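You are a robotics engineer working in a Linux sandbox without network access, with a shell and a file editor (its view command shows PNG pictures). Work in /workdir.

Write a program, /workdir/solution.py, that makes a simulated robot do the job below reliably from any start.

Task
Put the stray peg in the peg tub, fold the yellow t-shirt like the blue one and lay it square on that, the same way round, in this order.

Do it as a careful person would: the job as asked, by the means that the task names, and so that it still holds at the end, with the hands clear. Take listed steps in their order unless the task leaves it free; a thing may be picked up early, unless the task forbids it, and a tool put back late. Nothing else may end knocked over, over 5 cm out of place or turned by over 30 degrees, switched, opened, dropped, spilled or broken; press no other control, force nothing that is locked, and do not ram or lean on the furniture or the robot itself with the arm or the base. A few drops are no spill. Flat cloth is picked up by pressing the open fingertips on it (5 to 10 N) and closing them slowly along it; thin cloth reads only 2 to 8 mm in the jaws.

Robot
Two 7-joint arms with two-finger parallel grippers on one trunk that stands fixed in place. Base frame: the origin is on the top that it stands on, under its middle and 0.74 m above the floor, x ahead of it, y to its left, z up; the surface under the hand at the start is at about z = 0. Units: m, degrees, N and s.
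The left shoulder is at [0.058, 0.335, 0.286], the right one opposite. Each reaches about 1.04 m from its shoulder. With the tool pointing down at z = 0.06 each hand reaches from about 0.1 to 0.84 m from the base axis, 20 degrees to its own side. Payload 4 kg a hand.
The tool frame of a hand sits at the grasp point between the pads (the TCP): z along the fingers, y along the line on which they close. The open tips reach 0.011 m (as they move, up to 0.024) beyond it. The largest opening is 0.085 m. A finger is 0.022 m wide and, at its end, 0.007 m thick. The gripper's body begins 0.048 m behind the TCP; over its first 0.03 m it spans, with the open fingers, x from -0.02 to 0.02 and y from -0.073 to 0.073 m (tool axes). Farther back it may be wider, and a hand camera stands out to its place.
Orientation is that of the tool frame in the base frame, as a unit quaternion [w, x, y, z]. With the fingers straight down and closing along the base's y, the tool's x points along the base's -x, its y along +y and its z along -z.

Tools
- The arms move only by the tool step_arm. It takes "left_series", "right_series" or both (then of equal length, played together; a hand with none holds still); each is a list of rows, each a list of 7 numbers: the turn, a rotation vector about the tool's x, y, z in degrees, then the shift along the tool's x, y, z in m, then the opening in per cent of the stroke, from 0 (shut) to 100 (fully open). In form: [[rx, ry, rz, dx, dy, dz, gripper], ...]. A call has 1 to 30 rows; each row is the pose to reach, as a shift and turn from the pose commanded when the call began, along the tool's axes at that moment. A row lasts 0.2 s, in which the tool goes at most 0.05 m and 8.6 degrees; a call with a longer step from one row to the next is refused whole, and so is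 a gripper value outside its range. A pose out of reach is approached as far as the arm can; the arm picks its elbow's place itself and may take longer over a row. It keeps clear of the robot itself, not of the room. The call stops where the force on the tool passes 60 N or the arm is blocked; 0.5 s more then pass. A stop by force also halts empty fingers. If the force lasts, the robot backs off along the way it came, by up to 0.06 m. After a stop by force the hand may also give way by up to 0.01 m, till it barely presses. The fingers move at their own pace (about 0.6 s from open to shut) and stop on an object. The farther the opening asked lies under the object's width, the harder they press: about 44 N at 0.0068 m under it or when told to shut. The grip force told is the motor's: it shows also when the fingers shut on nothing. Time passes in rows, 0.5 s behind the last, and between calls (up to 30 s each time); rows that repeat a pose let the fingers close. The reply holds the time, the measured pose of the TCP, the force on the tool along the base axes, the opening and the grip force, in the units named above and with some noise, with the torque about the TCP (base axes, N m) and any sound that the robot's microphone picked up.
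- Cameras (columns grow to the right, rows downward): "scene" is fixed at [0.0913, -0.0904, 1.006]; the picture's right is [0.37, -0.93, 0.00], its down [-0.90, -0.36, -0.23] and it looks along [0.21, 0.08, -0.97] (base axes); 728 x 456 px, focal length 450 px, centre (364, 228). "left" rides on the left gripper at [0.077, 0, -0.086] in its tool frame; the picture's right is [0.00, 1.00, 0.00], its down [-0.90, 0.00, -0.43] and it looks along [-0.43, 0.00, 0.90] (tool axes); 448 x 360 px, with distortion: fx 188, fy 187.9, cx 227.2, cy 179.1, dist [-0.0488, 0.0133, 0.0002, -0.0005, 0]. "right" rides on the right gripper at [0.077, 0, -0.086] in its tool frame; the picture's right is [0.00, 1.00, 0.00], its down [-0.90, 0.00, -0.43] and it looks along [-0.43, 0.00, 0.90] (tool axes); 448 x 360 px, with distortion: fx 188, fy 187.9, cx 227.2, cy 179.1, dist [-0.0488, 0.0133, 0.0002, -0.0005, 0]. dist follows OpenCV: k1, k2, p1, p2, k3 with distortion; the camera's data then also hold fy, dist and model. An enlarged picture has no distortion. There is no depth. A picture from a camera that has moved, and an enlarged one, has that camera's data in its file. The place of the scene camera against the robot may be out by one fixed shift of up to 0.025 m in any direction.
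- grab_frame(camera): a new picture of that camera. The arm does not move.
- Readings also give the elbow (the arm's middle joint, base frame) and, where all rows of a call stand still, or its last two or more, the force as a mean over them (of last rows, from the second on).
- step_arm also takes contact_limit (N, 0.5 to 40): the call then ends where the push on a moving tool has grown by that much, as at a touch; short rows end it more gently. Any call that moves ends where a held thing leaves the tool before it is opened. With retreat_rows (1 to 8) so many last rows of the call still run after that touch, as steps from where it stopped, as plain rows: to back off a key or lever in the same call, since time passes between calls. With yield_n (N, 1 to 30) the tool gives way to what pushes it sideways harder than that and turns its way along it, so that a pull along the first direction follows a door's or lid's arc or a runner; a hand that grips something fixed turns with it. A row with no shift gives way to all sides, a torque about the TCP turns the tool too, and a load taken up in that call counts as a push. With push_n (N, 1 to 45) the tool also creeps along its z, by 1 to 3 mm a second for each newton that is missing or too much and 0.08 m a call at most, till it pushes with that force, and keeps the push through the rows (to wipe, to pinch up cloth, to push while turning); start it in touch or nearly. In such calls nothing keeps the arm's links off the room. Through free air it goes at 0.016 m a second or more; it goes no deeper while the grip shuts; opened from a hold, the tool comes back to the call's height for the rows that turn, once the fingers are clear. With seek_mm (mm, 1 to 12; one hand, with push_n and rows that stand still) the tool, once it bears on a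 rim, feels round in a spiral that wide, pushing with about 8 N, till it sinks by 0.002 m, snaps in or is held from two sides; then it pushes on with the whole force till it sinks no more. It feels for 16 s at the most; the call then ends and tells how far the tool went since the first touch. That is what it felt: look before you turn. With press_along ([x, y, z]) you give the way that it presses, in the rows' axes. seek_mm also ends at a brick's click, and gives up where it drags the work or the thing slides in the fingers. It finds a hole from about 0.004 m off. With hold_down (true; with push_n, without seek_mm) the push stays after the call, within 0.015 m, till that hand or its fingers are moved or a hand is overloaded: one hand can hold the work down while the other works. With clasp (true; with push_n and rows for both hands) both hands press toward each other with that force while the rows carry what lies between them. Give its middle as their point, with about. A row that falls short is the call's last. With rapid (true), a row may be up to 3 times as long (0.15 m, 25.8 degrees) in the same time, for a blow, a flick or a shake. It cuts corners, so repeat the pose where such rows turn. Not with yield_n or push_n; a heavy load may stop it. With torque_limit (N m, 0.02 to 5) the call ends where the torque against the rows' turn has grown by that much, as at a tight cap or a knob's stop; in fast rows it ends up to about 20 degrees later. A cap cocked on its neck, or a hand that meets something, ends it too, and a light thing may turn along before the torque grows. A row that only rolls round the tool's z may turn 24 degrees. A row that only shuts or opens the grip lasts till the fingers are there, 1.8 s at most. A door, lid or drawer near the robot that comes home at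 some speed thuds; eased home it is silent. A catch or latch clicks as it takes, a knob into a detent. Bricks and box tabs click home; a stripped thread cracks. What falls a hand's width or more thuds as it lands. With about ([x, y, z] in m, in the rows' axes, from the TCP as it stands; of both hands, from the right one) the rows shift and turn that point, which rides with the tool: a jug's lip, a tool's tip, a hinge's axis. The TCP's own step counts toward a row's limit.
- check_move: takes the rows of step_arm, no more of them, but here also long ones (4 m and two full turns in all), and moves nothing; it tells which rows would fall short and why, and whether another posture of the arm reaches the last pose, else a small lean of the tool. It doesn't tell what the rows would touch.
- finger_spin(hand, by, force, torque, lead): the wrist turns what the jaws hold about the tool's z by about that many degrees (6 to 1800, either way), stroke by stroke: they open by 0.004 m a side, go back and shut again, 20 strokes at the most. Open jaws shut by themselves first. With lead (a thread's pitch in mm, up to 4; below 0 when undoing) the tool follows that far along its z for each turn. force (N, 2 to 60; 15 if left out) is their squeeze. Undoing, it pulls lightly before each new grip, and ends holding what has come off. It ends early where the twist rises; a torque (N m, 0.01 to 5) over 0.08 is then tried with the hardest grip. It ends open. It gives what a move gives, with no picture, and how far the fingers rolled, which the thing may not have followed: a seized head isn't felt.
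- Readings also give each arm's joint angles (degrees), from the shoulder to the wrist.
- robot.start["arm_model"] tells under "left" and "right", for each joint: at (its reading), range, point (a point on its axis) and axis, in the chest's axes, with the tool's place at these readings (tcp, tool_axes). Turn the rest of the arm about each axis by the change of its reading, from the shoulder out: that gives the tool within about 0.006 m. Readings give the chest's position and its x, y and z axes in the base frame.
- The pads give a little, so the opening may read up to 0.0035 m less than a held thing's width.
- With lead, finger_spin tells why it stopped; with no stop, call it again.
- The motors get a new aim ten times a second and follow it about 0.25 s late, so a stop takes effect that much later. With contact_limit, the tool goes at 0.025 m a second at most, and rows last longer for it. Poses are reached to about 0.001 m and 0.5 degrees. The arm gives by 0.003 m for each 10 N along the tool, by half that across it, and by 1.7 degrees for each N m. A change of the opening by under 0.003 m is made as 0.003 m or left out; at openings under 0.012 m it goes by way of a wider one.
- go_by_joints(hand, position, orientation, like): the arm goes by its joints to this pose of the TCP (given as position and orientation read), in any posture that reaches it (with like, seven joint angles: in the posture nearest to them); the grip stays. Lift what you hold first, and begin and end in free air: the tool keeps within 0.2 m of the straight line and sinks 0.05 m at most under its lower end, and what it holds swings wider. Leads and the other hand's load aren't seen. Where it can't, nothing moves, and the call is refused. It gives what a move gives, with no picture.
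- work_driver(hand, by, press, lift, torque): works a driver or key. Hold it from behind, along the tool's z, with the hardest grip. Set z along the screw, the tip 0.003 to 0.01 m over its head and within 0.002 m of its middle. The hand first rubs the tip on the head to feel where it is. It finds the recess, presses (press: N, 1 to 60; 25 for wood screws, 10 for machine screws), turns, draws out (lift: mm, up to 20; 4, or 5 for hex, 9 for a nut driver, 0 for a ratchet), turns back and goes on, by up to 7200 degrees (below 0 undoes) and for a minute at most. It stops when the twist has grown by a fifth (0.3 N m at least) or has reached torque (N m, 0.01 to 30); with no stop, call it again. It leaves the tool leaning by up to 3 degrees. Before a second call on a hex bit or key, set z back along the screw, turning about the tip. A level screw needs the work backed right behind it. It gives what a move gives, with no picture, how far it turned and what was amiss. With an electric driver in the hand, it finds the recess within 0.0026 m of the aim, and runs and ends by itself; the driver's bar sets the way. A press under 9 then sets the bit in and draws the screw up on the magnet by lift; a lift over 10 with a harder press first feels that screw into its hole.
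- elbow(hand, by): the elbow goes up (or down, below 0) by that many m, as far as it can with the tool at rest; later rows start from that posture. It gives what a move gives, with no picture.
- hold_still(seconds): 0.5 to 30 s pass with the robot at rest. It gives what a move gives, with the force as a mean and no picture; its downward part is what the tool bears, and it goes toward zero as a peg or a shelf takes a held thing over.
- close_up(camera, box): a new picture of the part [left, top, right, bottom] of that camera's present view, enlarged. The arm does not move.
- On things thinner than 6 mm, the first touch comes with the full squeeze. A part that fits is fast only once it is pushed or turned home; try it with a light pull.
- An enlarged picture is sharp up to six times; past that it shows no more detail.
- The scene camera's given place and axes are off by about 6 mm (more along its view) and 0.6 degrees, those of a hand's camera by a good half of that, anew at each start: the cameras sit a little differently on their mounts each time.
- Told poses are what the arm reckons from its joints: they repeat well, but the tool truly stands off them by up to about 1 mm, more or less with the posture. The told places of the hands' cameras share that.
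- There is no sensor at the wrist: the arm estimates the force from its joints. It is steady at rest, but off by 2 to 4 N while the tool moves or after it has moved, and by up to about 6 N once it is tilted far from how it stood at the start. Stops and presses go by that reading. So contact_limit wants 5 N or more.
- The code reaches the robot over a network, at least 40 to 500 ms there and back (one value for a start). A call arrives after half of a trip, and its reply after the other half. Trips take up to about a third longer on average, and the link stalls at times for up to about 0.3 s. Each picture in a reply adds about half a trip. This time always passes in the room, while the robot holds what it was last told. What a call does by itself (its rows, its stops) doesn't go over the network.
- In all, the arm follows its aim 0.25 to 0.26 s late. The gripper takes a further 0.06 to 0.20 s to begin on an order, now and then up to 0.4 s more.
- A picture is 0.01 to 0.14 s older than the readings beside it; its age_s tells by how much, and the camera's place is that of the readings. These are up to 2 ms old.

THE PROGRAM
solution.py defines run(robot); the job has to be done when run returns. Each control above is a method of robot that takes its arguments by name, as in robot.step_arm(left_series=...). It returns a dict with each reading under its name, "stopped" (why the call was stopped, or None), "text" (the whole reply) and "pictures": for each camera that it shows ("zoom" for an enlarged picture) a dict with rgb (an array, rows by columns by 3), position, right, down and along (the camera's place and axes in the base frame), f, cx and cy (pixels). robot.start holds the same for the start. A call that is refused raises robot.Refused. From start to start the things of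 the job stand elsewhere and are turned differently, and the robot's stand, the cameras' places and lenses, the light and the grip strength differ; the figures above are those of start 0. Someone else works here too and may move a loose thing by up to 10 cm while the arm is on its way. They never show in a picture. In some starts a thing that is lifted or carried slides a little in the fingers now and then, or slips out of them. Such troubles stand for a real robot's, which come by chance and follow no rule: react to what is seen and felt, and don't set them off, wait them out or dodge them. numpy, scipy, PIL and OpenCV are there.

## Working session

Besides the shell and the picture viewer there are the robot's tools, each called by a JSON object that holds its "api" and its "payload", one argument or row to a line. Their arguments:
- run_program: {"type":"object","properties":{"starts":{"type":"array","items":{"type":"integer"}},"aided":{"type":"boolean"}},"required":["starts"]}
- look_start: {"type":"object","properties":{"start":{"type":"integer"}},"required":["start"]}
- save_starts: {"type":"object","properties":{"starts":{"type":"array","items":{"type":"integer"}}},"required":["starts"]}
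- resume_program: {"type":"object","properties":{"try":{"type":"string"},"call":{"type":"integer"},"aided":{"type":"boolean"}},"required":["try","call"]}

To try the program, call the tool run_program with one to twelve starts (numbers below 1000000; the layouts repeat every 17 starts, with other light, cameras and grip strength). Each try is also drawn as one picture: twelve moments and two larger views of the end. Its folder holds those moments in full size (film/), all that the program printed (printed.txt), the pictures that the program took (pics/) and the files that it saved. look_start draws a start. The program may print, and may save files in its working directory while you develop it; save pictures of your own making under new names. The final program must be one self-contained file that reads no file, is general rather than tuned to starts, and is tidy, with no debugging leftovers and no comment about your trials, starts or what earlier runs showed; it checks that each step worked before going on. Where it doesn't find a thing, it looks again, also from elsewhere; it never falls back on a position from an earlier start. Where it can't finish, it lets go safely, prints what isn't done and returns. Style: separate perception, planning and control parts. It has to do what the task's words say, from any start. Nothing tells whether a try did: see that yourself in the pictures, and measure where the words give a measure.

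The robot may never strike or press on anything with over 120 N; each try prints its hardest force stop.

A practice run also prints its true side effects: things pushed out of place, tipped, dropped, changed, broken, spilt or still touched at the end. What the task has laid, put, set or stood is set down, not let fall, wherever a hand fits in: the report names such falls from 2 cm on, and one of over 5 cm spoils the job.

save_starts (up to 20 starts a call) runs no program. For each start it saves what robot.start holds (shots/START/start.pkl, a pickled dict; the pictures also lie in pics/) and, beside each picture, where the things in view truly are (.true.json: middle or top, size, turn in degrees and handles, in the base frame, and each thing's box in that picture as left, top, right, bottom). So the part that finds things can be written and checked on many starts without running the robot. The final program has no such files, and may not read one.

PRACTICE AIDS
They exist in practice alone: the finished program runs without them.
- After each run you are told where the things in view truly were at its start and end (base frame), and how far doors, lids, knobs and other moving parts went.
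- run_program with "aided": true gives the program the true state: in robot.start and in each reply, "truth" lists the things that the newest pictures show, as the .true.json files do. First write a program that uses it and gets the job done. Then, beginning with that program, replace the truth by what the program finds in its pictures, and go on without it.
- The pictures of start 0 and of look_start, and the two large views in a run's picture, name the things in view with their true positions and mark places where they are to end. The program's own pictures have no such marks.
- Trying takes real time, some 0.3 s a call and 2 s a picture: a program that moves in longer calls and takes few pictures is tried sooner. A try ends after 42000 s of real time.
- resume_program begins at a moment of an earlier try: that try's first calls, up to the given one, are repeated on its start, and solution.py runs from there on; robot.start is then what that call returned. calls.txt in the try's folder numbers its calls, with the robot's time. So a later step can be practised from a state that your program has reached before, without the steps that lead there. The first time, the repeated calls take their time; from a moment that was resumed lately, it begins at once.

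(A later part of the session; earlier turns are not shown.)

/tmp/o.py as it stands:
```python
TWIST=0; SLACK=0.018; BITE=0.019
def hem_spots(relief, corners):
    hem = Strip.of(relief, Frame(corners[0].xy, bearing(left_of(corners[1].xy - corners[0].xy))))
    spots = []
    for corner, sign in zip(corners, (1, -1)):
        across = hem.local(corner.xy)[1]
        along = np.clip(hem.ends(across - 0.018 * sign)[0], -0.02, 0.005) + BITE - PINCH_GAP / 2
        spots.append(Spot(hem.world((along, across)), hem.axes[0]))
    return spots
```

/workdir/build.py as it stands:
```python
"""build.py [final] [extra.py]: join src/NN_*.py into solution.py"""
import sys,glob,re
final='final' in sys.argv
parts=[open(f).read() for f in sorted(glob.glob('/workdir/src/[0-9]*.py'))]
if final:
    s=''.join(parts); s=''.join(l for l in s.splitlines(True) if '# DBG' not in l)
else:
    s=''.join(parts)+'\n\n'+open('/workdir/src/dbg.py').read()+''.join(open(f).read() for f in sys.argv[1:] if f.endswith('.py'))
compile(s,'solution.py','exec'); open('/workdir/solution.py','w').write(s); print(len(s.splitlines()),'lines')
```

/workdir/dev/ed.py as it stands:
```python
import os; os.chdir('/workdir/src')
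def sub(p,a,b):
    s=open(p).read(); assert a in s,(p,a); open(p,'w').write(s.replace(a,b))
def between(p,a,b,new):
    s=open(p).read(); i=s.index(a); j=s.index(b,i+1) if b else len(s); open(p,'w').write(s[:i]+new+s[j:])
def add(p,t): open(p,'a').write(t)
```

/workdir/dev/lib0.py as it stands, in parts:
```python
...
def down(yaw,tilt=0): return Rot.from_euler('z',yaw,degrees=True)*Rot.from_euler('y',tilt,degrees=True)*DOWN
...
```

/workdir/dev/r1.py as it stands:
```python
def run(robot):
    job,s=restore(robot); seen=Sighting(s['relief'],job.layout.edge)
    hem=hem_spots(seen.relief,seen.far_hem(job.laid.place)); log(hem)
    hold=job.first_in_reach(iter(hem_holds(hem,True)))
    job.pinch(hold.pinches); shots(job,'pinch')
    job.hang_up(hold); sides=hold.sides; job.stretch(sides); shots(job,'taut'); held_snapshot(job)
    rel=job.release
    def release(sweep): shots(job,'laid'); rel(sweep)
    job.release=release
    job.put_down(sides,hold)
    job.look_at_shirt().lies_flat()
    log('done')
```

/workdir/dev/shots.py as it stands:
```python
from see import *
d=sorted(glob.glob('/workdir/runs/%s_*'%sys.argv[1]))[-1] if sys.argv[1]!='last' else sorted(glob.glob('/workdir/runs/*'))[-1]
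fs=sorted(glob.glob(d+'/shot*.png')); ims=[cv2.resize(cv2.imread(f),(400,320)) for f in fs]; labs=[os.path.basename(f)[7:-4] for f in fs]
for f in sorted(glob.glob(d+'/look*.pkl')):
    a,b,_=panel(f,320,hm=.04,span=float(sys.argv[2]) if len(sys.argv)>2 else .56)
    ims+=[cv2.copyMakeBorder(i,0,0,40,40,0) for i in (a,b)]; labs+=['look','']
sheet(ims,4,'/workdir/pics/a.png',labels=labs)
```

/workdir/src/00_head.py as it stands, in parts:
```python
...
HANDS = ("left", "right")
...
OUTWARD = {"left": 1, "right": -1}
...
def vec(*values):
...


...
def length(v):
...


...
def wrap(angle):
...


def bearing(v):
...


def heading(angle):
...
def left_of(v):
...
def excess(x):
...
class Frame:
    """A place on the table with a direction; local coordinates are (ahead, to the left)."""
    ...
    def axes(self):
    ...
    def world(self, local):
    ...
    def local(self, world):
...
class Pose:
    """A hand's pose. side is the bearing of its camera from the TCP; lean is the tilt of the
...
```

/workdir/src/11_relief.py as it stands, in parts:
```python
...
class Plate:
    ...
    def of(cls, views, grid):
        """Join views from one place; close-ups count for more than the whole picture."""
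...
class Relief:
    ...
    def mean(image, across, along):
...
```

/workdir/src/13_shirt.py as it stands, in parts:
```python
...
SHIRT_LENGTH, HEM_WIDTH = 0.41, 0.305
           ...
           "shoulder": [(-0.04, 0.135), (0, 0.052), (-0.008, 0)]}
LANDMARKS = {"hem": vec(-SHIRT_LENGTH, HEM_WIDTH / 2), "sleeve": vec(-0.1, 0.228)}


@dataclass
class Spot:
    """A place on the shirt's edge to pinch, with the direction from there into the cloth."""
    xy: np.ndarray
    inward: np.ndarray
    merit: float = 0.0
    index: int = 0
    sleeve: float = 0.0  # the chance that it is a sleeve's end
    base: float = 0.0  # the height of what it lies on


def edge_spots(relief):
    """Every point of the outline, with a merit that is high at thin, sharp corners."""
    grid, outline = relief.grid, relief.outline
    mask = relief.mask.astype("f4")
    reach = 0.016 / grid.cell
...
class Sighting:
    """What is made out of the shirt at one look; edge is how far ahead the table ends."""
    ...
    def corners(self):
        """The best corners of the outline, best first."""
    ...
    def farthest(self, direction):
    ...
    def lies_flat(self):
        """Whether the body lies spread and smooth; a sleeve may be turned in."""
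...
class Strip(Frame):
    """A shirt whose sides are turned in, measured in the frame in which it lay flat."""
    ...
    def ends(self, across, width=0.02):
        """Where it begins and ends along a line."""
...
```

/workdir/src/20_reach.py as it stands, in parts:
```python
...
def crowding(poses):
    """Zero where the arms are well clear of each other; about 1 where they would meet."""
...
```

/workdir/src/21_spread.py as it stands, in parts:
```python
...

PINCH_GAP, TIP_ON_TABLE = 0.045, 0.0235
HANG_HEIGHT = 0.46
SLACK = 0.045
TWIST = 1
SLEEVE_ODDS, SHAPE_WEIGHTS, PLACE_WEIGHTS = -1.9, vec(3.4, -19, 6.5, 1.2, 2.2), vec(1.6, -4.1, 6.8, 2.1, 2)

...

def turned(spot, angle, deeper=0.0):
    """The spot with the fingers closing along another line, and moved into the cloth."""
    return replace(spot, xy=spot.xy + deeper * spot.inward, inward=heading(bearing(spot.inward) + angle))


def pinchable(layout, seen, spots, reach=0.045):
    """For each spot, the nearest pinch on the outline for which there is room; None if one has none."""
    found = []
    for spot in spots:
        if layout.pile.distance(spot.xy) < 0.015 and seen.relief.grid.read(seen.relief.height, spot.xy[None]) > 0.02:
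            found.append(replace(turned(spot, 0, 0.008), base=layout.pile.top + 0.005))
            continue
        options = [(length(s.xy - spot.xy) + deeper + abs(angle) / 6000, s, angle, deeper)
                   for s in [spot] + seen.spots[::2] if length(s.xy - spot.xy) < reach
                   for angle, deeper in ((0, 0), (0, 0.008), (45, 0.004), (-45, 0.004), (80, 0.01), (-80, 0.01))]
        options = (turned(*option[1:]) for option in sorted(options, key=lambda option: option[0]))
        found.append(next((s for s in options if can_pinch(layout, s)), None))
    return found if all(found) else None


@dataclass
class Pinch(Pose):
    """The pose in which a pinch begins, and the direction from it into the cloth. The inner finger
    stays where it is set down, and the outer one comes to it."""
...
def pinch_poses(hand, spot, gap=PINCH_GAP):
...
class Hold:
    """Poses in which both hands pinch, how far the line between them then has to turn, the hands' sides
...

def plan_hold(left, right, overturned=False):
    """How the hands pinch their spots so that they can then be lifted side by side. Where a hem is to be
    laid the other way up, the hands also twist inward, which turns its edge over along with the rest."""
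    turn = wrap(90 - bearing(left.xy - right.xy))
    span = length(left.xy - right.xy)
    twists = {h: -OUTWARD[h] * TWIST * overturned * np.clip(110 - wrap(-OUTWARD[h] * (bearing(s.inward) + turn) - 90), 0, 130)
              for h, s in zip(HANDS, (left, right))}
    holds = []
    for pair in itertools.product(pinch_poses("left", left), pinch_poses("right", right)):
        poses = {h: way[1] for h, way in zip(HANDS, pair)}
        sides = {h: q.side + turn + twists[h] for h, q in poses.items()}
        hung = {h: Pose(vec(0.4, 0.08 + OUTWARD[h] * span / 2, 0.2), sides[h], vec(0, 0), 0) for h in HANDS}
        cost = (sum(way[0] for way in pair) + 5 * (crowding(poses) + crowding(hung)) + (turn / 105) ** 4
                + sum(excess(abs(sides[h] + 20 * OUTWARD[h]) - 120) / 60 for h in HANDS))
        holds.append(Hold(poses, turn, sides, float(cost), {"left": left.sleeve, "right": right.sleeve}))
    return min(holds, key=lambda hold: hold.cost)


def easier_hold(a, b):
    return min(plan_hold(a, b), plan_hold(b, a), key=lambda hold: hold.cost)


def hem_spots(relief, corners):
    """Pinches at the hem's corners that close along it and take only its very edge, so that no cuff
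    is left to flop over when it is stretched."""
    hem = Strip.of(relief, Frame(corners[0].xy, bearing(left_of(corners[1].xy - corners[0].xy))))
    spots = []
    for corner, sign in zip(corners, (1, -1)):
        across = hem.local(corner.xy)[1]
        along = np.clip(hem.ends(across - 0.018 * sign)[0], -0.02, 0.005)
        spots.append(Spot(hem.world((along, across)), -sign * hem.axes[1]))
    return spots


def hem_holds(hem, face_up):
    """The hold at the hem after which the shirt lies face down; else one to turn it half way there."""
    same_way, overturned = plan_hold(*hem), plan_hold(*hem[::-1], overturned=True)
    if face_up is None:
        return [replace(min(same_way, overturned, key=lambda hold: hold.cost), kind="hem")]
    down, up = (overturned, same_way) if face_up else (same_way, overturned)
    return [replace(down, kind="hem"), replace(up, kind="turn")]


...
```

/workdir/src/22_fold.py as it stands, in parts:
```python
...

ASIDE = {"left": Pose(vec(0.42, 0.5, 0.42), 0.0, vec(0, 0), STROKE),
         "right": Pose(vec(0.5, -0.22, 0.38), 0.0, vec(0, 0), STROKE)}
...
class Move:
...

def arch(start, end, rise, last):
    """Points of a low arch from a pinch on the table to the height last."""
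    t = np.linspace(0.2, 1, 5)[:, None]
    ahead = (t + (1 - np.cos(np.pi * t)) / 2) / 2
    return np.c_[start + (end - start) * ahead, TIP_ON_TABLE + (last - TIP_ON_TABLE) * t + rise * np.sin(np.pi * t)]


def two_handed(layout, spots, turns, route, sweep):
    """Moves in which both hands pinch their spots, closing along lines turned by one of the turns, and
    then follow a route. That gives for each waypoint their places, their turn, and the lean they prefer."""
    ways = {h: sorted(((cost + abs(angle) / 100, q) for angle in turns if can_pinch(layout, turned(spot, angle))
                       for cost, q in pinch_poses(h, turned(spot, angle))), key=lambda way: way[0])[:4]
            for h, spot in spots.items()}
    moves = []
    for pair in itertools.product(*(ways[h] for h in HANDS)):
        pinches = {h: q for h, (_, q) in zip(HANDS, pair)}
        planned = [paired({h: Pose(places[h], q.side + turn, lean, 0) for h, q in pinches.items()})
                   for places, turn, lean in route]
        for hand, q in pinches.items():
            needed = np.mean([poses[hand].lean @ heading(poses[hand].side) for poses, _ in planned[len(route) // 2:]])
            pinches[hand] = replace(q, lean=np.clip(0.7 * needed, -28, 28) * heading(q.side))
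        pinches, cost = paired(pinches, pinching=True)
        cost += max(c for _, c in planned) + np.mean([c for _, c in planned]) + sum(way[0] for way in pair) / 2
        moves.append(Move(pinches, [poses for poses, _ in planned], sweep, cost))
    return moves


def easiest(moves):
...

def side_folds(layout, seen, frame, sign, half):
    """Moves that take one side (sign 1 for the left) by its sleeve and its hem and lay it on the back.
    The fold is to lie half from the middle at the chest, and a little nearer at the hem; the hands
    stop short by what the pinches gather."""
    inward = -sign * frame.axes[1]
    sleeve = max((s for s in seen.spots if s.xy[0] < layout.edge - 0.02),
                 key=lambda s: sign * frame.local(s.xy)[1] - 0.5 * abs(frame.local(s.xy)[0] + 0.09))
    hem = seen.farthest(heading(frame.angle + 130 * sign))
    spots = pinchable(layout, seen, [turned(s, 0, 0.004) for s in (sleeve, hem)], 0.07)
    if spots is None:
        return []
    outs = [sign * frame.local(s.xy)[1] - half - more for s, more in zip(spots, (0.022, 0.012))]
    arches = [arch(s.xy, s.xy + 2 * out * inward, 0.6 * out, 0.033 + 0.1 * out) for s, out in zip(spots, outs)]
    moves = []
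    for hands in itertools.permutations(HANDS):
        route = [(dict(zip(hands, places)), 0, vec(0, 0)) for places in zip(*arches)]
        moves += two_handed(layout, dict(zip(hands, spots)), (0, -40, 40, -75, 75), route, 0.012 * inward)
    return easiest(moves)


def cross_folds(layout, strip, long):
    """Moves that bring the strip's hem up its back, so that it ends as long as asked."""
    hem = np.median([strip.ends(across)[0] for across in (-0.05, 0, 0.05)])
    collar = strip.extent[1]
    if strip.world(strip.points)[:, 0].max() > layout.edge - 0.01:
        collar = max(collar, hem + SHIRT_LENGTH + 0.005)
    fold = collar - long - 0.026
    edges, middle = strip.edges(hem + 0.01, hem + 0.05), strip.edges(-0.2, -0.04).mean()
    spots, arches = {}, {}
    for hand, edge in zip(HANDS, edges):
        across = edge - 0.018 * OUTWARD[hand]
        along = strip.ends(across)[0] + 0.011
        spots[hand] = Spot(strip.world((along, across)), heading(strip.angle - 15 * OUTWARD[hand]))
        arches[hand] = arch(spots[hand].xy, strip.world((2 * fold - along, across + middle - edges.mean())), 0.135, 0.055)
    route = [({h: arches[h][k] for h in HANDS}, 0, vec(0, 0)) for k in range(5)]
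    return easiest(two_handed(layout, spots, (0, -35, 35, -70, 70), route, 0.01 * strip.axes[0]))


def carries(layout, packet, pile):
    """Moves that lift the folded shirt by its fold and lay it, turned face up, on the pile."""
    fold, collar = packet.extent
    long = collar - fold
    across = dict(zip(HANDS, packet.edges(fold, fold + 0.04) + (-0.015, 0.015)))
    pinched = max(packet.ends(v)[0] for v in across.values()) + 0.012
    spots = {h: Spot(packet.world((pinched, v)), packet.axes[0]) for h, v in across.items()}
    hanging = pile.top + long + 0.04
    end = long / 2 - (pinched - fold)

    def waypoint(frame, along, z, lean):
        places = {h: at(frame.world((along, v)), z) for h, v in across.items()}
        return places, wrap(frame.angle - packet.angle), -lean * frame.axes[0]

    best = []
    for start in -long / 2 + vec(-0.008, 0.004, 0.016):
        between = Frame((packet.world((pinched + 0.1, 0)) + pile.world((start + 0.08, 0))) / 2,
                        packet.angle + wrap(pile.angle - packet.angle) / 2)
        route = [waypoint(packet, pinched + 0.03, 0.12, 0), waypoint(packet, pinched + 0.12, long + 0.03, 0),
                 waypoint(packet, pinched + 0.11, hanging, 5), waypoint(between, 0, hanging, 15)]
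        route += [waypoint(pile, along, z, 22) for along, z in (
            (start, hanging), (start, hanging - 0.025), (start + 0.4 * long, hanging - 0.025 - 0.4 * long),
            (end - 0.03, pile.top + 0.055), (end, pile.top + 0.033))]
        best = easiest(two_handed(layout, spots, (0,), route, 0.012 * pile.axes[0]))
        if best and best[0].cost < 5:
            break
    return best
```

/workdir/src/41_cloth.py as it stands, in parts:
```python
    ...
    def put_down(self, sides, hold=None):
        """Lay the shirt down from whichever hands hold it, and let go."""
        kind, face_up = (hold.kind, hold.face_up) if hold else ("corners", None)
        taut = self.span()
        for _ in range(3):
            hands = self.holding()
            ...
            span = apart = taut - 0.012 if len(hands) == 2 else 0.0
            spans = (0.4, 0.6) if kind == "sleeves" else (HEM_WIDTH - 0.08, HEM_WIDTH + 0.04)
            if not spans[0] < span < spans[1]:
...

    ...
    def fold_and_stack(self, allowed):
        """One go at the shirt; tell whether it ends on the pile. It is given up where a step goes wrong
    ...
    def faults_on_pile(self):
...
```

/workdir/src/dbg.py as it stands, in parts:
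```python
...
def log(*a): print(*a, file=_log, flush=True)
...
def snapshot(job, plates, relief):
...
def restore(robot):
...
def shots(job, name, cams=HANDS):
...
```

```bash
cd /workdir/dev && cat > /tmp/p.py <<'EOF'
from ed import *
f='21_spread.py'
sub(f,"SLACK = 0.045\nTWIST = 1\n","SLACK = 0.018  # by which a stretched hem is eased before it is laid\nBITE = 0.019  # of cloth in a pinch that is to stand upright in the jaws and leave no cuff\n")
between(f,"def plan_hold(","def easier_hold",'''def plan_hold(left, right):
    """How the hands pinch their spots so that they can then be lifted side by side."""
    turn = wrap(90 - bearing(left.xy - right.xy))
    span = length(left.xy - right.xy)
    holds = []
    for pair in itertools.product(pinch_poses("left", left), pinch_poses("right", right)):
        poses = {h: way[1] for h, way in zip(HANDS, pair)}
        sides = {h: q.side + turn for h, q in poses.items()}
        hung = {h: Pose(vec(0.4, 0.08 + OUTWARD[h] * span / 2, 0.2), sides[h], vec(0, 0), 0) for h in HANDS}
        cost = (sum(way[0] for way in pair) + 5 * (crowding(poses) + crowding(hung)) + (turn / 105) ** 4
                + sum(excess(abs(sides[h] + 20 * OUTWARD[h]) - 120) / 60 for h in HANDS))
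        holds.append(Hold(poses, turn, sides, float(cost), {"left": left.sleeve, "right": right.sleeve}))
    return min(holds, key=lambda hold: hold.cost)


''')
between(f,"def hem_spots(","def hem_holds",'''def edge_bite(strip, across, bite=BITE):
    """The spot at which a pinch takes so much of a strip's near end, closing along the strip."""
    return Spot(strip.world((strip.ends(across)[0] + bite - PINCH_GAP / 2, across)), strip.axes[0])


def hem_spots(relief, corners):
    """Pinches at the hem's corners that close across it and take only its edge."""
    hem = Strip.of(relief, Frame(corners[0].xy, bearing(left_of(corners[1].xy - corners[0].xy))))
    spots = []
    for corner, sign in zip(corners, (1, -1)):
        across = hem.local(corner.xy)[1]
        edge = np.clip(hem.ends(across - 0.018 * sign)[0], -0.02, 0.005)
        spots.append(Spot(hem.world((edge + BITE - PINCH_GAP / 2, across)), hem.axes[0]))
    return spots


''')
sub(f,"plan_hold(*hem), plan_hold(*hem[::-1], overturned=True)","plan_hold(*hem), plan_hold(*hem[::-1])")
sub('41_cloth.py',"(HEM_WIDTH - 0.08, HEM_WIDTH + 0.04)","(HEM_WIDTH - 0.08, HEM_WIDTH + 0.06)")
EOF
PYTHONPATH=. python3 /tmp/p.py; cd ..; ls dev/states; python3 build.py dev/r1.py; cat runs/036_start67/log.txt | cut -c1-250; cat dev/t34.py
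```

```text
130.7.pkl
145.3.pkl
147.1.pkl
153.6.pkl
197.4.pkl
2064 lines
RESUME 029:67.4 130.7
[Spot(xy=array([ 0.44864497, -0.09032885]), inward=array([-0.99107334,  0.1333178 ]), merit=0.0, index=0, sleeve=0.0, base=0.0), Spot(xy=array([0.48850683, 0.20457444]), inward=array([-0.99107334,  0.1333178 ]), merit=0.0, index=0, sleeve=0.0, base=0
PLAN hem {'left': ([0.489, 0.205], -98, [0.0, 0.0]), 'right': ([0.449, -0.09], -98, [0.0, 0.0])} [0. 0.] 8 0.0
  [135.2 4s] | l [0.489 0.205 0.084] s-98 l[0. 0.] d[1. 0. 0.] g44.8 F[1.4, -1.4, -1.1] e0.38 | r [ 0.45  -0.09   0.084] s-98 l[0. 0.] d[1. 0. 1.] g45.2 F[-1.0, -1.3, -0.4] e-0.16
  [137.7 16s] | l [0.469 0.207 0.027] s-98 l[0. 0.] d[ 2. -0.  1.] g2.5 F[0.2, 0.4, 1.9] e0.37 | r [ 0.428 -0.087  0.027] s-98 l[0. 0.] d[2. 0. 1.] g2.1 F[1.5, -0.7, 3.2] e-0.14
  [142.1 44s] | l [0.42  0.285 0.46 ] s-90 l[0. 0.] d[-0.  0.  0.] g2.5 F[-0.4, -0.7, -0.7] e0.38 | r [ 0.42  -0.003  0.46 ] s-90 l[2. 2.] d[-0.  1. -0.] g1.5 F[-1.5, -0.5, -0.8] e-0.19
  [144.4 56s] | l [0.42  0.314 0.46 ] s-90 l[-0. -1.] d[0. 0. 0.] g2.5 F[-0.8, -5.8, -2.4] e0.39 | r [ 0.42  -0.032  0.46 ] s-90 l[1. 2.] d[0. 0. 0.] g1.5 F[-2.2, 3.9, 0.3] e-0.21
HELD span 0.346 [2.5, 1.5] {'left': [36, 2, 37, 51, 46], 'right': [3, 35, 51, 38, 48]}
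lay hem ['left', 'right'] 0.305 [0.17 0.04] 15
  [152.1 106s] | l [0.13  0.201 0.03 ] s-75 l[-10.  22.] d[ 3.  3. -1.] g2.5 F[0.5, -3.7, 3.6] e0.15 | r [ 0.213 -0.121  0.031] s-75 l[-2. -8.] d[ 1. -3. -0.] g1.5 F[-1.7, 2.8, 1.2] e-0.12
  [156.0 130s] | l [0.105 0.194 0.091] s-75 l[-10.  22.] d[ 2.  2. -2.] g22.4 F[0.3, -0.5, -0.7] e0.21 | r [ 0.19  -0.128  0.092] s-75 l[-2. -8.] d[ 1. -3. -1.] g21.7 F[-0.7, -1.2, -2.3] e-0.18
  [157.2 132s] | l [0.202 0.194 0.168] s-75 l[-10.  22.] d[ 2.  2. -2.] g22.4 F[-0.3, -0.7, -2.8] e0.29 | r [ 0.201 -0.127  0.17 ] s-75 l[-2. -8.] d[ 1. -2. -0.] g21.7 F[-0.3, -1.5, 0.8] e-0.26
  [160.6 134s] | l [0.321 0.257 0.499] s0 l[4. 0.] d[ 1.  1. -1.] g85.1 F[0.0, 0.2, -1.3] e0.33 | r [ 0.299 -0.045  0.52 ] s0 l[6. 6.] d[-1. -2. -1.] g85.1 F[-1.2, -0.2, 0.3] e-0.30
  straighten left [-10.0, -6.3, -22.5, 76.4, -0.9, 105.5, -13.2] [13.0, -6.2, -3.5, 76.7, 1.0, 105.8, -16.1]
  [162.6 135s] | l [0.32  0.256 0.5  ] s0 l[4. 0.] d[0. 0. 0.] g85.1 F[-0.1, -1.5, -1.0] e0.35
LOOK 1 area 0.136 open 0.95 floor [-0.0001  0.0004 -0.0031]
  flat? mis 4.0 ang 10 [1. 1. 1. 1.] down [0.0042 0.0053 0.0069]
done
"""hem holds: pinch geometry against the cuff that results"""
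from see import *
import re
VERB[0]=False
def cuff(R,t):
    a,b=np.array(t['own_corners'])[:2,:2]; n=left_of(unit(b-a)); n*=np.sign((np.array(t['centre'][:2])-a)@n)
    P=a+(b-a)*np.linspace(.15,.85,15)[:,None]; Q=P[:,None]+np.arange(-.04,.04,.003)[:,None]*n
    H=R.grid.read(R.height*R.mask,Q); return np.median(np.sort(H,1)[:,-3])*1000,n,a,b
for run in sys.argv[1:]:
  for d in sorted(glob.glob(f'/workdir/runs/{run}_*')):
    txt=open(d+'/log.txt').read()
    for f in sorted(glob.glob(d+'/hold*.pkl')):
        H=load(f); k=int(f[-6:-4])
        if getattr(H,'kind','')!='hem' or not os.path.exists(d+'/look%02d.pkl'%(k+1)): continue
        seg=txt.split('LOOK %d '%k)[1].split('LOOK')[0]; m=re.search(r'HELD span ([\d.]+) (\[.*?\])',seg)
        if not m: continue
        A,B=load(d+'/look%02d.pkl'%k),load(d+'/look%02d.pkl'%(k+1)); t=A['truth'].get('yellow t-shirt')
        if not t: continue
        c0,n,a,b=cuff(A['relief'],t); c1=cuff(B['relief'],B['truth']['yellow t-shirt'])[0]; o=[]
        for h,q in H.pinches.items():
            c,e=(a,b) if length(q.p[:2]-a)<length(q.p[:2]-b) else (b,a); u=unit(e-c)
            ang=np.degrees(np.arctan2(q.inward@n,q.inward@u)) if hasattr(q,'inward') else 0
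            o.append('(%3.0f %3.0f a%3.0f)'%((q.p[:2]-c)@u*1000,(q.p[:2]-c)@n*1000,ang))
        fl=re.search(r'flat\? mis ([\d.]+)',txt.split('LOOK %d '%(k+1))[1])
        print(d[-11:].replace('_start',':'),k,*o,'M' if 'MISSED' in seg else ' ',m[1],m[2],'cuff %.0f -> %.0f'%(c0,c1),fl and fl[1])
```

{"api": "resume_program", "payload": {
  "try": "029_start63",
  "call": 77,
  "aided": true
}}

```text
start 63: the program ran to its end; ended at 185 s after 24 calls; force stops 0; side effects: none; picture: runs/037_start63/film.png
truly, at the start (base frame, m): stray peg middle [0.337, -0.089, 0.005], turned 159.0 degrees; peg tub top [0.538, -0.273, 0.004], turned 118.0 degrees; yellow t-shirt middle [0.424, 0.049, 0.022], its own corners (two of the hem, then the upper outer ends) [[0.476, 0.047, 0.005], [0.456, 0.041, 0.002], [0.395, 0.111, 0.001], [0.496, -0.042, 0.001]], the middle of its top edge [0.37, 0.012, 0.002], 23% lying open; peg tub middle [0.538, -0.273, 0.02], turned 118.0 degrees; folded blue t-shirt middle [0.44, 0.26, 0.031], turned 108.0 degrees; folded green t-shirt middle [0.438, 0.264, 0.01], turned 105.0 degrees
truly, at the end (base frame, m): stray peg middle [0.54, -0.276, 0.009], turned 119.0 degrees; peg tub top [0.538, -0.273, 0.004], turned 118.0 degrees; yellow t-shirt middle [0.339, -0.031, 0.005], its own corners (two of the hem, then the upper outer ends) [[0.089, -0.096, 0.012], [0.184, 0.188, 0.009], [0.526, 0.146, 0.008], [0.414, -0.211, 0.032]], the middle of its top edge [0.528, -0.105, 0.002], 91% lying open
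```

```bash
cd /workdir/dev && cut -c1-250 ../runs/037_start63/log.txt; python3 shots.py last
```

```text
RESUME 029:63.4 145.3
[Spot(xy=array([ 0.46079469, -0.17093649]), inward=array([-0.98587413, -0.16748792]), merit=0.0, index=0, sleeve=0.0, base=0.0), Spot(xy=array([0.41247969, 0.11425676]), inward=array([-0.98587413, -0.16748792]), merit=0.0, index=0, sleeve=0.0, base=0
PLAN hem {'left': ([0.412, 0.114], -80, [0.0, 0.0]), 'right': ([0.461, -0.171], -80, [0.0, 0.0])} [0. 0.] -10 0.0
  [149.6 4s] | l [0.414 0.113 0.084] s-80 l[0. 0.] d[ 1. -1.  0.] g45.2 F[0.9, 1.2, -1.0] e0.24 | r [ 0.462 -0.17   0.084] s-80 l[0. 0.] d[1. 1. 0.] g44.9 F[-0.5, 0.5, 1.2] e-0.24
  [152.3 15s] | l [0.392 0.109 0.026] s-80 l[0. 0.] d[ 2. -2.  1.] g3.3 F[3.0, 0.8, 0.3] e0.21 | r [ 0.44  -0.173  0.026] s-80 l[0. 0.] d[2. 2. 1.] g2.3 F[0.4, -1.1, 4.4] e-0.22
  [157.4 52s] | l [0.421 0.17  0.459] s-90 l[0. 0.] d[ 1. -1. -1.] g3.3 F[-0.4, 0.2, -2.2] e0.31 | r [ 0.42  -0.111  0.46 ] s-90 l[0. 0.] d[ 0. -0.  0.] g2.3 F[0.2, -1.4, 3.8] e-0.27
  [159.5 63s] | l [0.421 0.189 0.46 ] s-90 l[ 0. -0.] d[0. 0. 0.] g3.3 F[1.0, -2.0, -2.0] e0.32 | r [ 0.42  -0.129  0.461] s-90 l[0. 0.] d[0. 0. 0.] g2.3 F[-0.7, 1.4, -0.1] e-0.27
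HELD span 0.318 [3.3, 2.3] {'left': [33, 2, 38, 49, 47], 'right': [3, 32, 50, 38, 47]}
lay hem ['left', 'right'] 0.305 [0.15 0.04] -20
  [168.3 123s] | l [0.202 0.181 0.031] s-110 l[-10.   8.] d[0. 0. 0.] g3.3 F[2.3, -0.6, 0.5] e0.20 | r [ 0.099 -0.099  0.03 ] s-59 l[  0. -10.] d[ 1.  2. -1.] g2.3 F[0.7, -0.4, 0.9] e-0.11
  [172.3 147s] | l [0.178 0.189 0.093] s-110 l[-10.   8.] d[-0. -0.  0.] g22.4 F[0.9, -1.1, -2.2] e0.26 | r [ 0.076 -0.09   0.092] s-59 l[  0. -10.] d[ 0.  2. -1.] g22.4 F[-1.3, 0.1, 0.6] e-0.18
  [174.4 149s] | l [0.2  0.19 0.17] s-110 l[-10.   8.] d[ 0.  1. -1.] g22.4 F[0.4, -0.1, -0.6] e0.31 | r [ 0.2   -0.091  0.17 ] s-59 l[  0. -10.] d[ 0.  2. -0.] g22.4 F[-1.0, -0.4, 2.5] e-0.24
  [178.3 151s] | l [0.34  0.211 0.479] s0 l[0. 0.] d[-0.  1. -1.] g84.8 F[0.2, -0.2, -0.6] e0.33 | r [ 0.34  -0.089  0.5  ] s0 l[0. 6.] d[-0.  1. -0.] g85.1 F[1.1, -2.4, 2.9] e-0.32
  straighten right [15.3, 8.6, -27.3, 62.9, -0.3, 105.4, -42.6] [36.1, 7.0, -0.5, 63.7, -4.8, 105.6, -37.9]
  [180.8 152s] | r [ 0.34  -0.09   0.499] s0 l[0. 6.] d[0. 0. 0.] g85.1 F[0.7, -0.7, 1.7] e-0.30
LOOK 1 area 0.134 open 0.91 floor [ 0.0093 -0.0003 -0.0027]
  flat? mis 6.0 ang -20 [1.  1.  0.6 0.9] down [0.0046 0.0058 0.0114]
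done
```

View /workdir/pics/a.png

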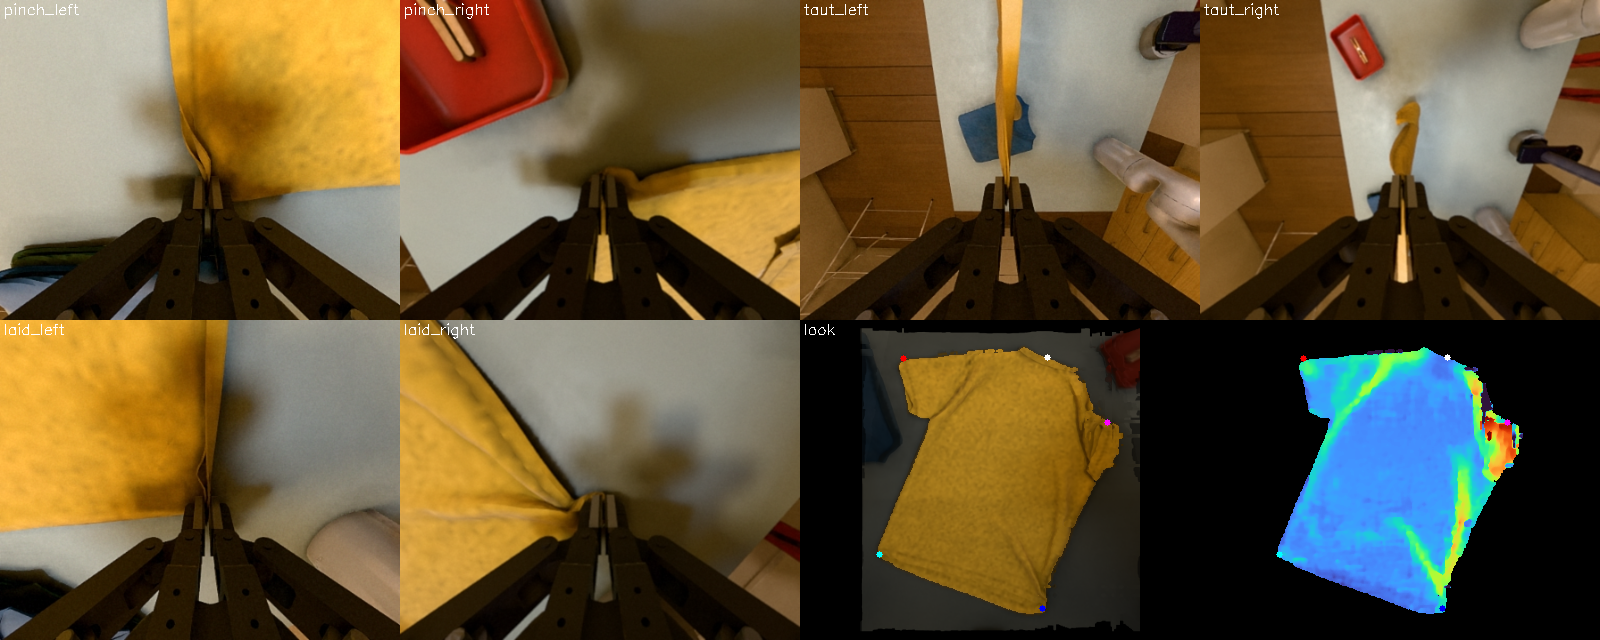

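```bash
cd /workdir/dev && cat > /tmp/p.py <<'EOF'
from ed import *
f='21_spread.py'
sub(f,"sum(excess(abs(sides[h] + 20 * OUTWARD[h]) - 120) / 60 for h in HANDS))","sum(excess(abs(sides[h] + 45 * OUTWARD[h]) - 95) / 70 for h in HANDS))")
EOF
PYTHONPATH=. python3 /tmp/p.py; cd ..; python3 build.py dev/r1.py
```

```text
2064 lines
```

{"api": "resume_program", "payload": {
  "try": "029_start63",
  "call": 77,
  "aided": true
}}

```text
start 63: the program ran to its end; ended at 186 s after 24 calls; force stops 0; side effects: none; picture: runs/038_start63/film.png
truly, at the start (base frame, m): stray peg middle [0.337, -0.089, 0.005], turned 159.0 degrees; peg tub top [0.538, -0.273, 0.004], turned 118.0 degrees; yellow t-shirt middle [0.424, 0.049, 0.022], its own corners (two of the hem, then the upper outer ends) [[0.476, 0.047, 0.005], [0.456, 0.041, 0.002], [0.395, 0.111, 0.001], [0.496, -0.042, 0.001]], the middle of its top edge [0.37, 0.012, 0.002], 23% lying open; peg tub middle [0.538, -0.273, 0.02], turned 118.0 degrees; folded blue t-shirt middle [0.44, 0.26, 0.031], turned 108.0 degrees; folded green t-shirt middle [0.438, 0.264, 0.01], turned 105.0 degrees
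truly, at the end (base frame, m): stray peg middle [0.54, -0.276, 0.009], turned 119.0 degrees; peg tub top [0.538, -0.273, 0.004], turned 118.0 degrees; yellow t-shirt middle [0.341, -0.026, 0.004], its own corners (two of the hem, then the upper outer ends) [[0.091, -0.114, 0.011], [0.171, 0.177, 0.007], [0.514, 0.166, 0.006], [0.411, -0.259, 0.006]], the middle of its top edge [0.535, -0.085, 0.002], 93% lying open
```

```bash
cd /workdir/dev && cut -c1-250 ../runs/038_start63/log.txt | grep -E 'PLAN|HELD|lay|flat|LOOK'; python3 shots.py last
```

```text
PLAN hem {'left': ([0.412, 0.114], -80, [0.0, 0.0]), 'right': ([0.461, -0.171], 100, [0.0, 0.0])} [0. 0.] -10 0.0
HELD span 0.332 [3.3, 2.3] {'left': [34, 2, 37, 49, 47], 'right': [3, 34, 50, 38, 47]}
lay hem ['left', 'right'] 0.305 [0.15 0.04] -20
LOOK 1 area 0.136 open 0.93 floor [ 0.01    0.0006 -0.0036]
  flat? mis 4.7 ang -16 [1.  1.  0.9 0.9] down [0.0045 0.0073 0.0129]
```

View /workdir/pics/a.png

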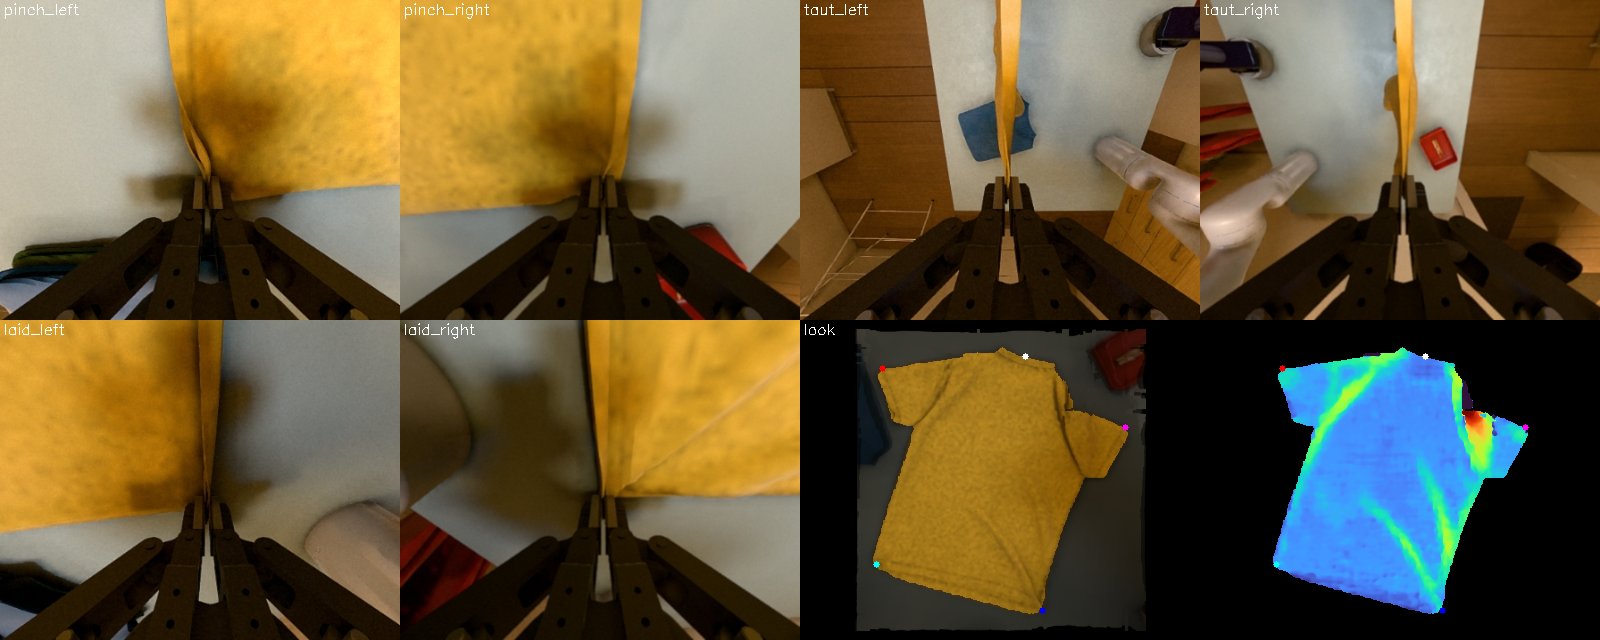

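```bash
cd /workdir/dev && head -3 ../runs/036_start67/calls.txt; tail -22 ../runs/036_start67/calls.txt | cut -c1-100; python3 mkstate.py 036:67.1 038:63.1; python3 t33.py 029:59,67,60
```

```text
1 1.1 s hold_still
2 3.6 s step_arm
3 3.8 s grab_frame
76 135.2 s step_arm
77 137.7 s step_arm
78 137.9 s grab_frame
79 138.3 s grab_frame
80 142.1 s step_arm
81 144.4 s step_arm
82 144.7 s grab_frame
83 145.0 s grab_frame
84 145.4 s grab_frame
85 152.1 s step_arm
86 152.3 s grab_frame
87 152.7 s grab_frame
88 156.0 s step_arm
89 157.2 s step_arm
90 160.6 s step_arm
91 162.6 s go_by_joints
92 162.8 s grab_frame
93 163.1 s grab_frame
94 163.6 s close_up
95 163.9 s close_up
96 164.3 s close_up
97 164.7 s close_up
036:67.1 try 036_start67 call 91 time 162.6
038:63.1 try 038_start63 call 95 time 181.9
```

View /workdir/pics/a.png

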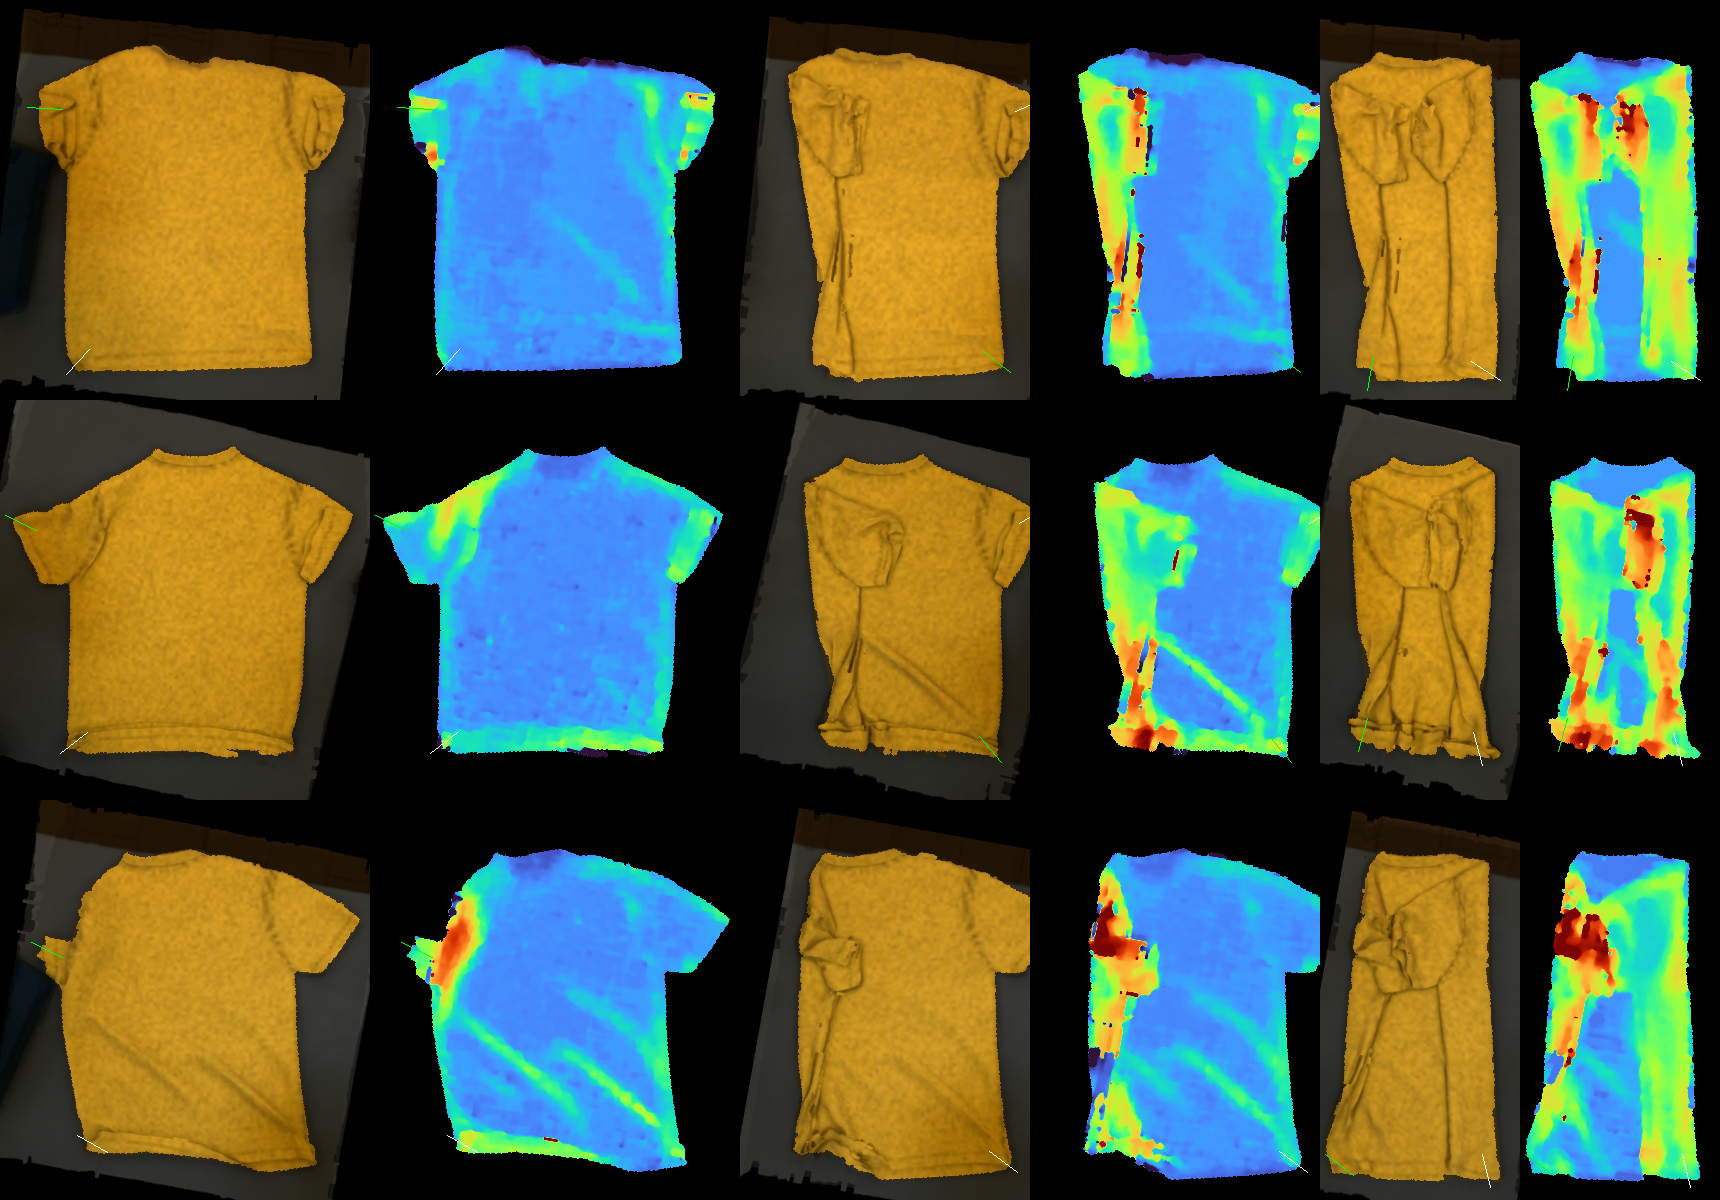

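```bash
cd /workdir/dev && cat > /tmp/p.py <<'EOF'
from ed import *
f='13_shirt.py'
sub(f,'''@dataclass
class Spot:
    """A place on the shirt's edge to pinch, with the direction from there into the cloth."""''','''PINCH_GAP = 0.045


@dataclass
class Spot:
    """A place on the shirt's edge to pinch, with the direction from there into the cloth."""''')
sub(f,'''vec(-0.1, 0.228)}


PINCH_GAP''','''vec(-0.1, 0.228)}
PINCH_GAP''')
sub(f,'''    base: float = 0.0  # the height of what it lies on
''','''    base: float = 0.0  # the height of what it lies on

    @property
    def held(self):
        """Where the inner finger comes down."""
        return self.xy + self.inward * PINCH_GAP / 2
''')
f='21_spread.py'
sub(f,"PINCH_GAP, TIP_ON_TABLE = 0.045, 0.0235","TIP_ON_TABLE = 0.0235")
between(f,"def turned(","def pinchable",'''def turned(spot, angle, deeper=0.0):
    """The spot moved into the cloth, and with the outer finger swung round the inner one."""
    inward = heading(bearing(spot.inward) + angle)
    return replace(spot, xy=spot.held + deeper * spot.inward - inward * PINCH_GAP / 2, inward=inward)


''')
sub(f,"((0, 0), (0, 0.008), (45, 0.004), (-45, 0.004), (80, 0.01), (-80, 0.01))","((0, 0), (0, 0.006), (30, 0), (-30, 0), (55, 0), (-55, 0), (80, -0.005), (-80, -0.005))")
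sub(f,"(length(s.xy - spot.xy) + deeper + abs(angle) / 6000, s, angle, deeper)","(length(s.xy - spot.xy) + abs(deeper) + abs(angle) / 4000, s, angle, deeper)")
f='22_fold.py'
between(f,"def arch(","def two_handed",'''def arch(start, end, rise, last):
    """Points of an arch from a pinch on the table to the height last."""
    t = np.linspace(0.2, 1, 5)[:, None]
    ahead = (1 - ROUND) * t + ROUND * (1 - np.cos(np.pi * t)) / 2
    return np.c_[start + (end - start) * ahead, TIP_ON_TABLE + (last - TIP_ON_TABLE) * t + rise * np.sin(np.pi * t)]


''')
sub(f,"ASIDE = {","ROUND, RISE, MORE = 0.8, 0.8, (0.009, 0.002)\nASIDE = {")
between(f,"def side_folds(","def cross_folds",'''def side_folds(layout, seen, frame, sign, half):
    """Moves that take one side (sign 1 for the left) by its sleeve and its hem and lay it on the back.
    The fold is to lie half from the middle at the chest, and a little nearer at the hem; the hands
    stop short by what its bend takes up."""
    inward = -sign * frame.axes[1]
    side = Strip.of(seen.relief, Frame(frame.origin, bearing(inward)))
    sleeve = max((s for s in seen.spots if s.xy[0] < layout.edge - 0.02),
                 key=lambda s: sign * frame.local(s.xy)[1] - 0.5 * abs(frame.local(s.xy)[0] + 0.09))
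    hem = seen.farthest(heading(frame.angle + 130 * sign))
    spots = pinchable(layout, seen, [edge_bite(side, side.local(sleeve.xy)[1], BITE + 0.006),
                                     edge_bite(side, side.local(hem.xy)[1] + 0.007 * sign)], 0.07)
    if spots is None:
        return []
    outs = [sign * frame.local(s.held)[1] - half - more for s, more in zip(spots, MORE)]
    arches = [arch(s.held, s.held + 2 * out * inward, RISE * out, 0.033 + 0.1 * out) for s, out in zip(spots, outs)]
    moves = []
    for hands in itertools.permutations(HANDS):
        route = [(dict(zip(hands, places)), 0, vec(0, 0)) for places in zip(*arches)]
        moves += two_handed(layout, dict(zip(hands, spots)), (0, -30, 30, -60, 60), route, 0.018 * inward)
    return easiest(moves)


''')
between(f,"    fold = collar - long - 0.026","    route = [({h: arches",'''    fold = collar - long - 0.015
    edges, middle = strip.edges(hem + 0.01, hem + 0.05), strip.edges(-0.2, -0.04).mean()
    spots, arches = {}, {}
    for hand, edge in zip(HANDS, edges):
        spots[hand] = edge_bite(strip, edge - 0.02 * OUTWARD[hand], BITE + 0.008)
        along, across = strip.local(spots[hand].held)
        arches[hand] = arch(spots[hand].held, strip.world((2 * fold - along, across + middle - edges.mean())), 0.115, 0.055)
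''')
sub(f,"(0, -35, 35, -70, 70), route, 0.01 * strip.axes[0]","(0, -30, 30, -60, 60), route, 0.018 * strip.axes[0]")
sub(f,"((cost + abs(angle) / 100, q)","((cost + abs(angle) / 50, q)")
sub(f,"waypoint(packet, pinched + 0.03, 0.12, 0)","waypoint(packet, pinched + 0.045, 0.12, 0)")
EOF
PYTHONPATH=. python3 /tmp/p.py; cat > r2.py <<'EOF'
def run(robot):
    job,s=restore(robot); seen=Sighting(s['relief'],job.layout.edge); seen.lies_flat(); snapshot(job,[],seen.relief)
    job.spread=lambda: seen
    rel=job.release
    def release(sweep=(0,0)):
        if SHOTS: shots(job,'laid')
        rel(sweep)
    job.release=release
    log('RESULT',job.fold_and_stack(3) and job.faults_on_pile() and 'stacked')
    log('done')
EOF
cd ..; echo "SHOTS=1" > /tmp/o.py; python3 build.py /tmp/o.py dev/r2.py
```

```text
2072 lines
```

{"api": "resume_program", "payload": {
  "try": "036_start67",
  "call": 91,
  "aided": true
}}

```text
start 67: the program ran to its end; ended at 284 s after 71 calls; force stops 0; side effects: none; picture: runs/039_start67/film.png
truly, at the start (base frame, m): stray peg middle [0.293, -0.005, 0.005], turned -109.0 degrees; peg tub top [0.39, -0.185, 0.004], turned 95.0 degrees; yellow t-shirt middle [0.357, 0.214, 0.022], its own corners (two of the hem, then the upper outer ends) [[0.408, 0.227, 0.005], [0.391, 0.216, 0.002], [0.313, 0.265, 0.001], [0.452, 0.148, 0.001]], the middle of its top edge [0.316, 0.163, 0.002], 23% lying open; peg tub middle [0.39, -0.185, 0.02], turned 95.0 degrees; folded blue t-shirt middle [0.394, 0.488, 0.031], turned 110.0 degrees; folded green t-shirt middle [0.392, 0.495, 0.01], turned 108.0 degrees
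truly, at the end (base frame, m): stray peg middle [0.39, -0.183, 0.009], turned -84.0 degrees; peg tub top [0.39, -0.185, 0.004], turned 95.0 degrees; yellow t-shirt middle [0.424, 0.501, 0.055], its own corners (two of the hem, then the upper outer ends) [[0.402, 0.433, 0.054], [0.363, 0.529, 0.049], [0.398, 0.497, 0.05], [0.373, 0.478, 0.043]], the middle of its top edge [0.286, 0.448, 0.043], 34% lying open
```

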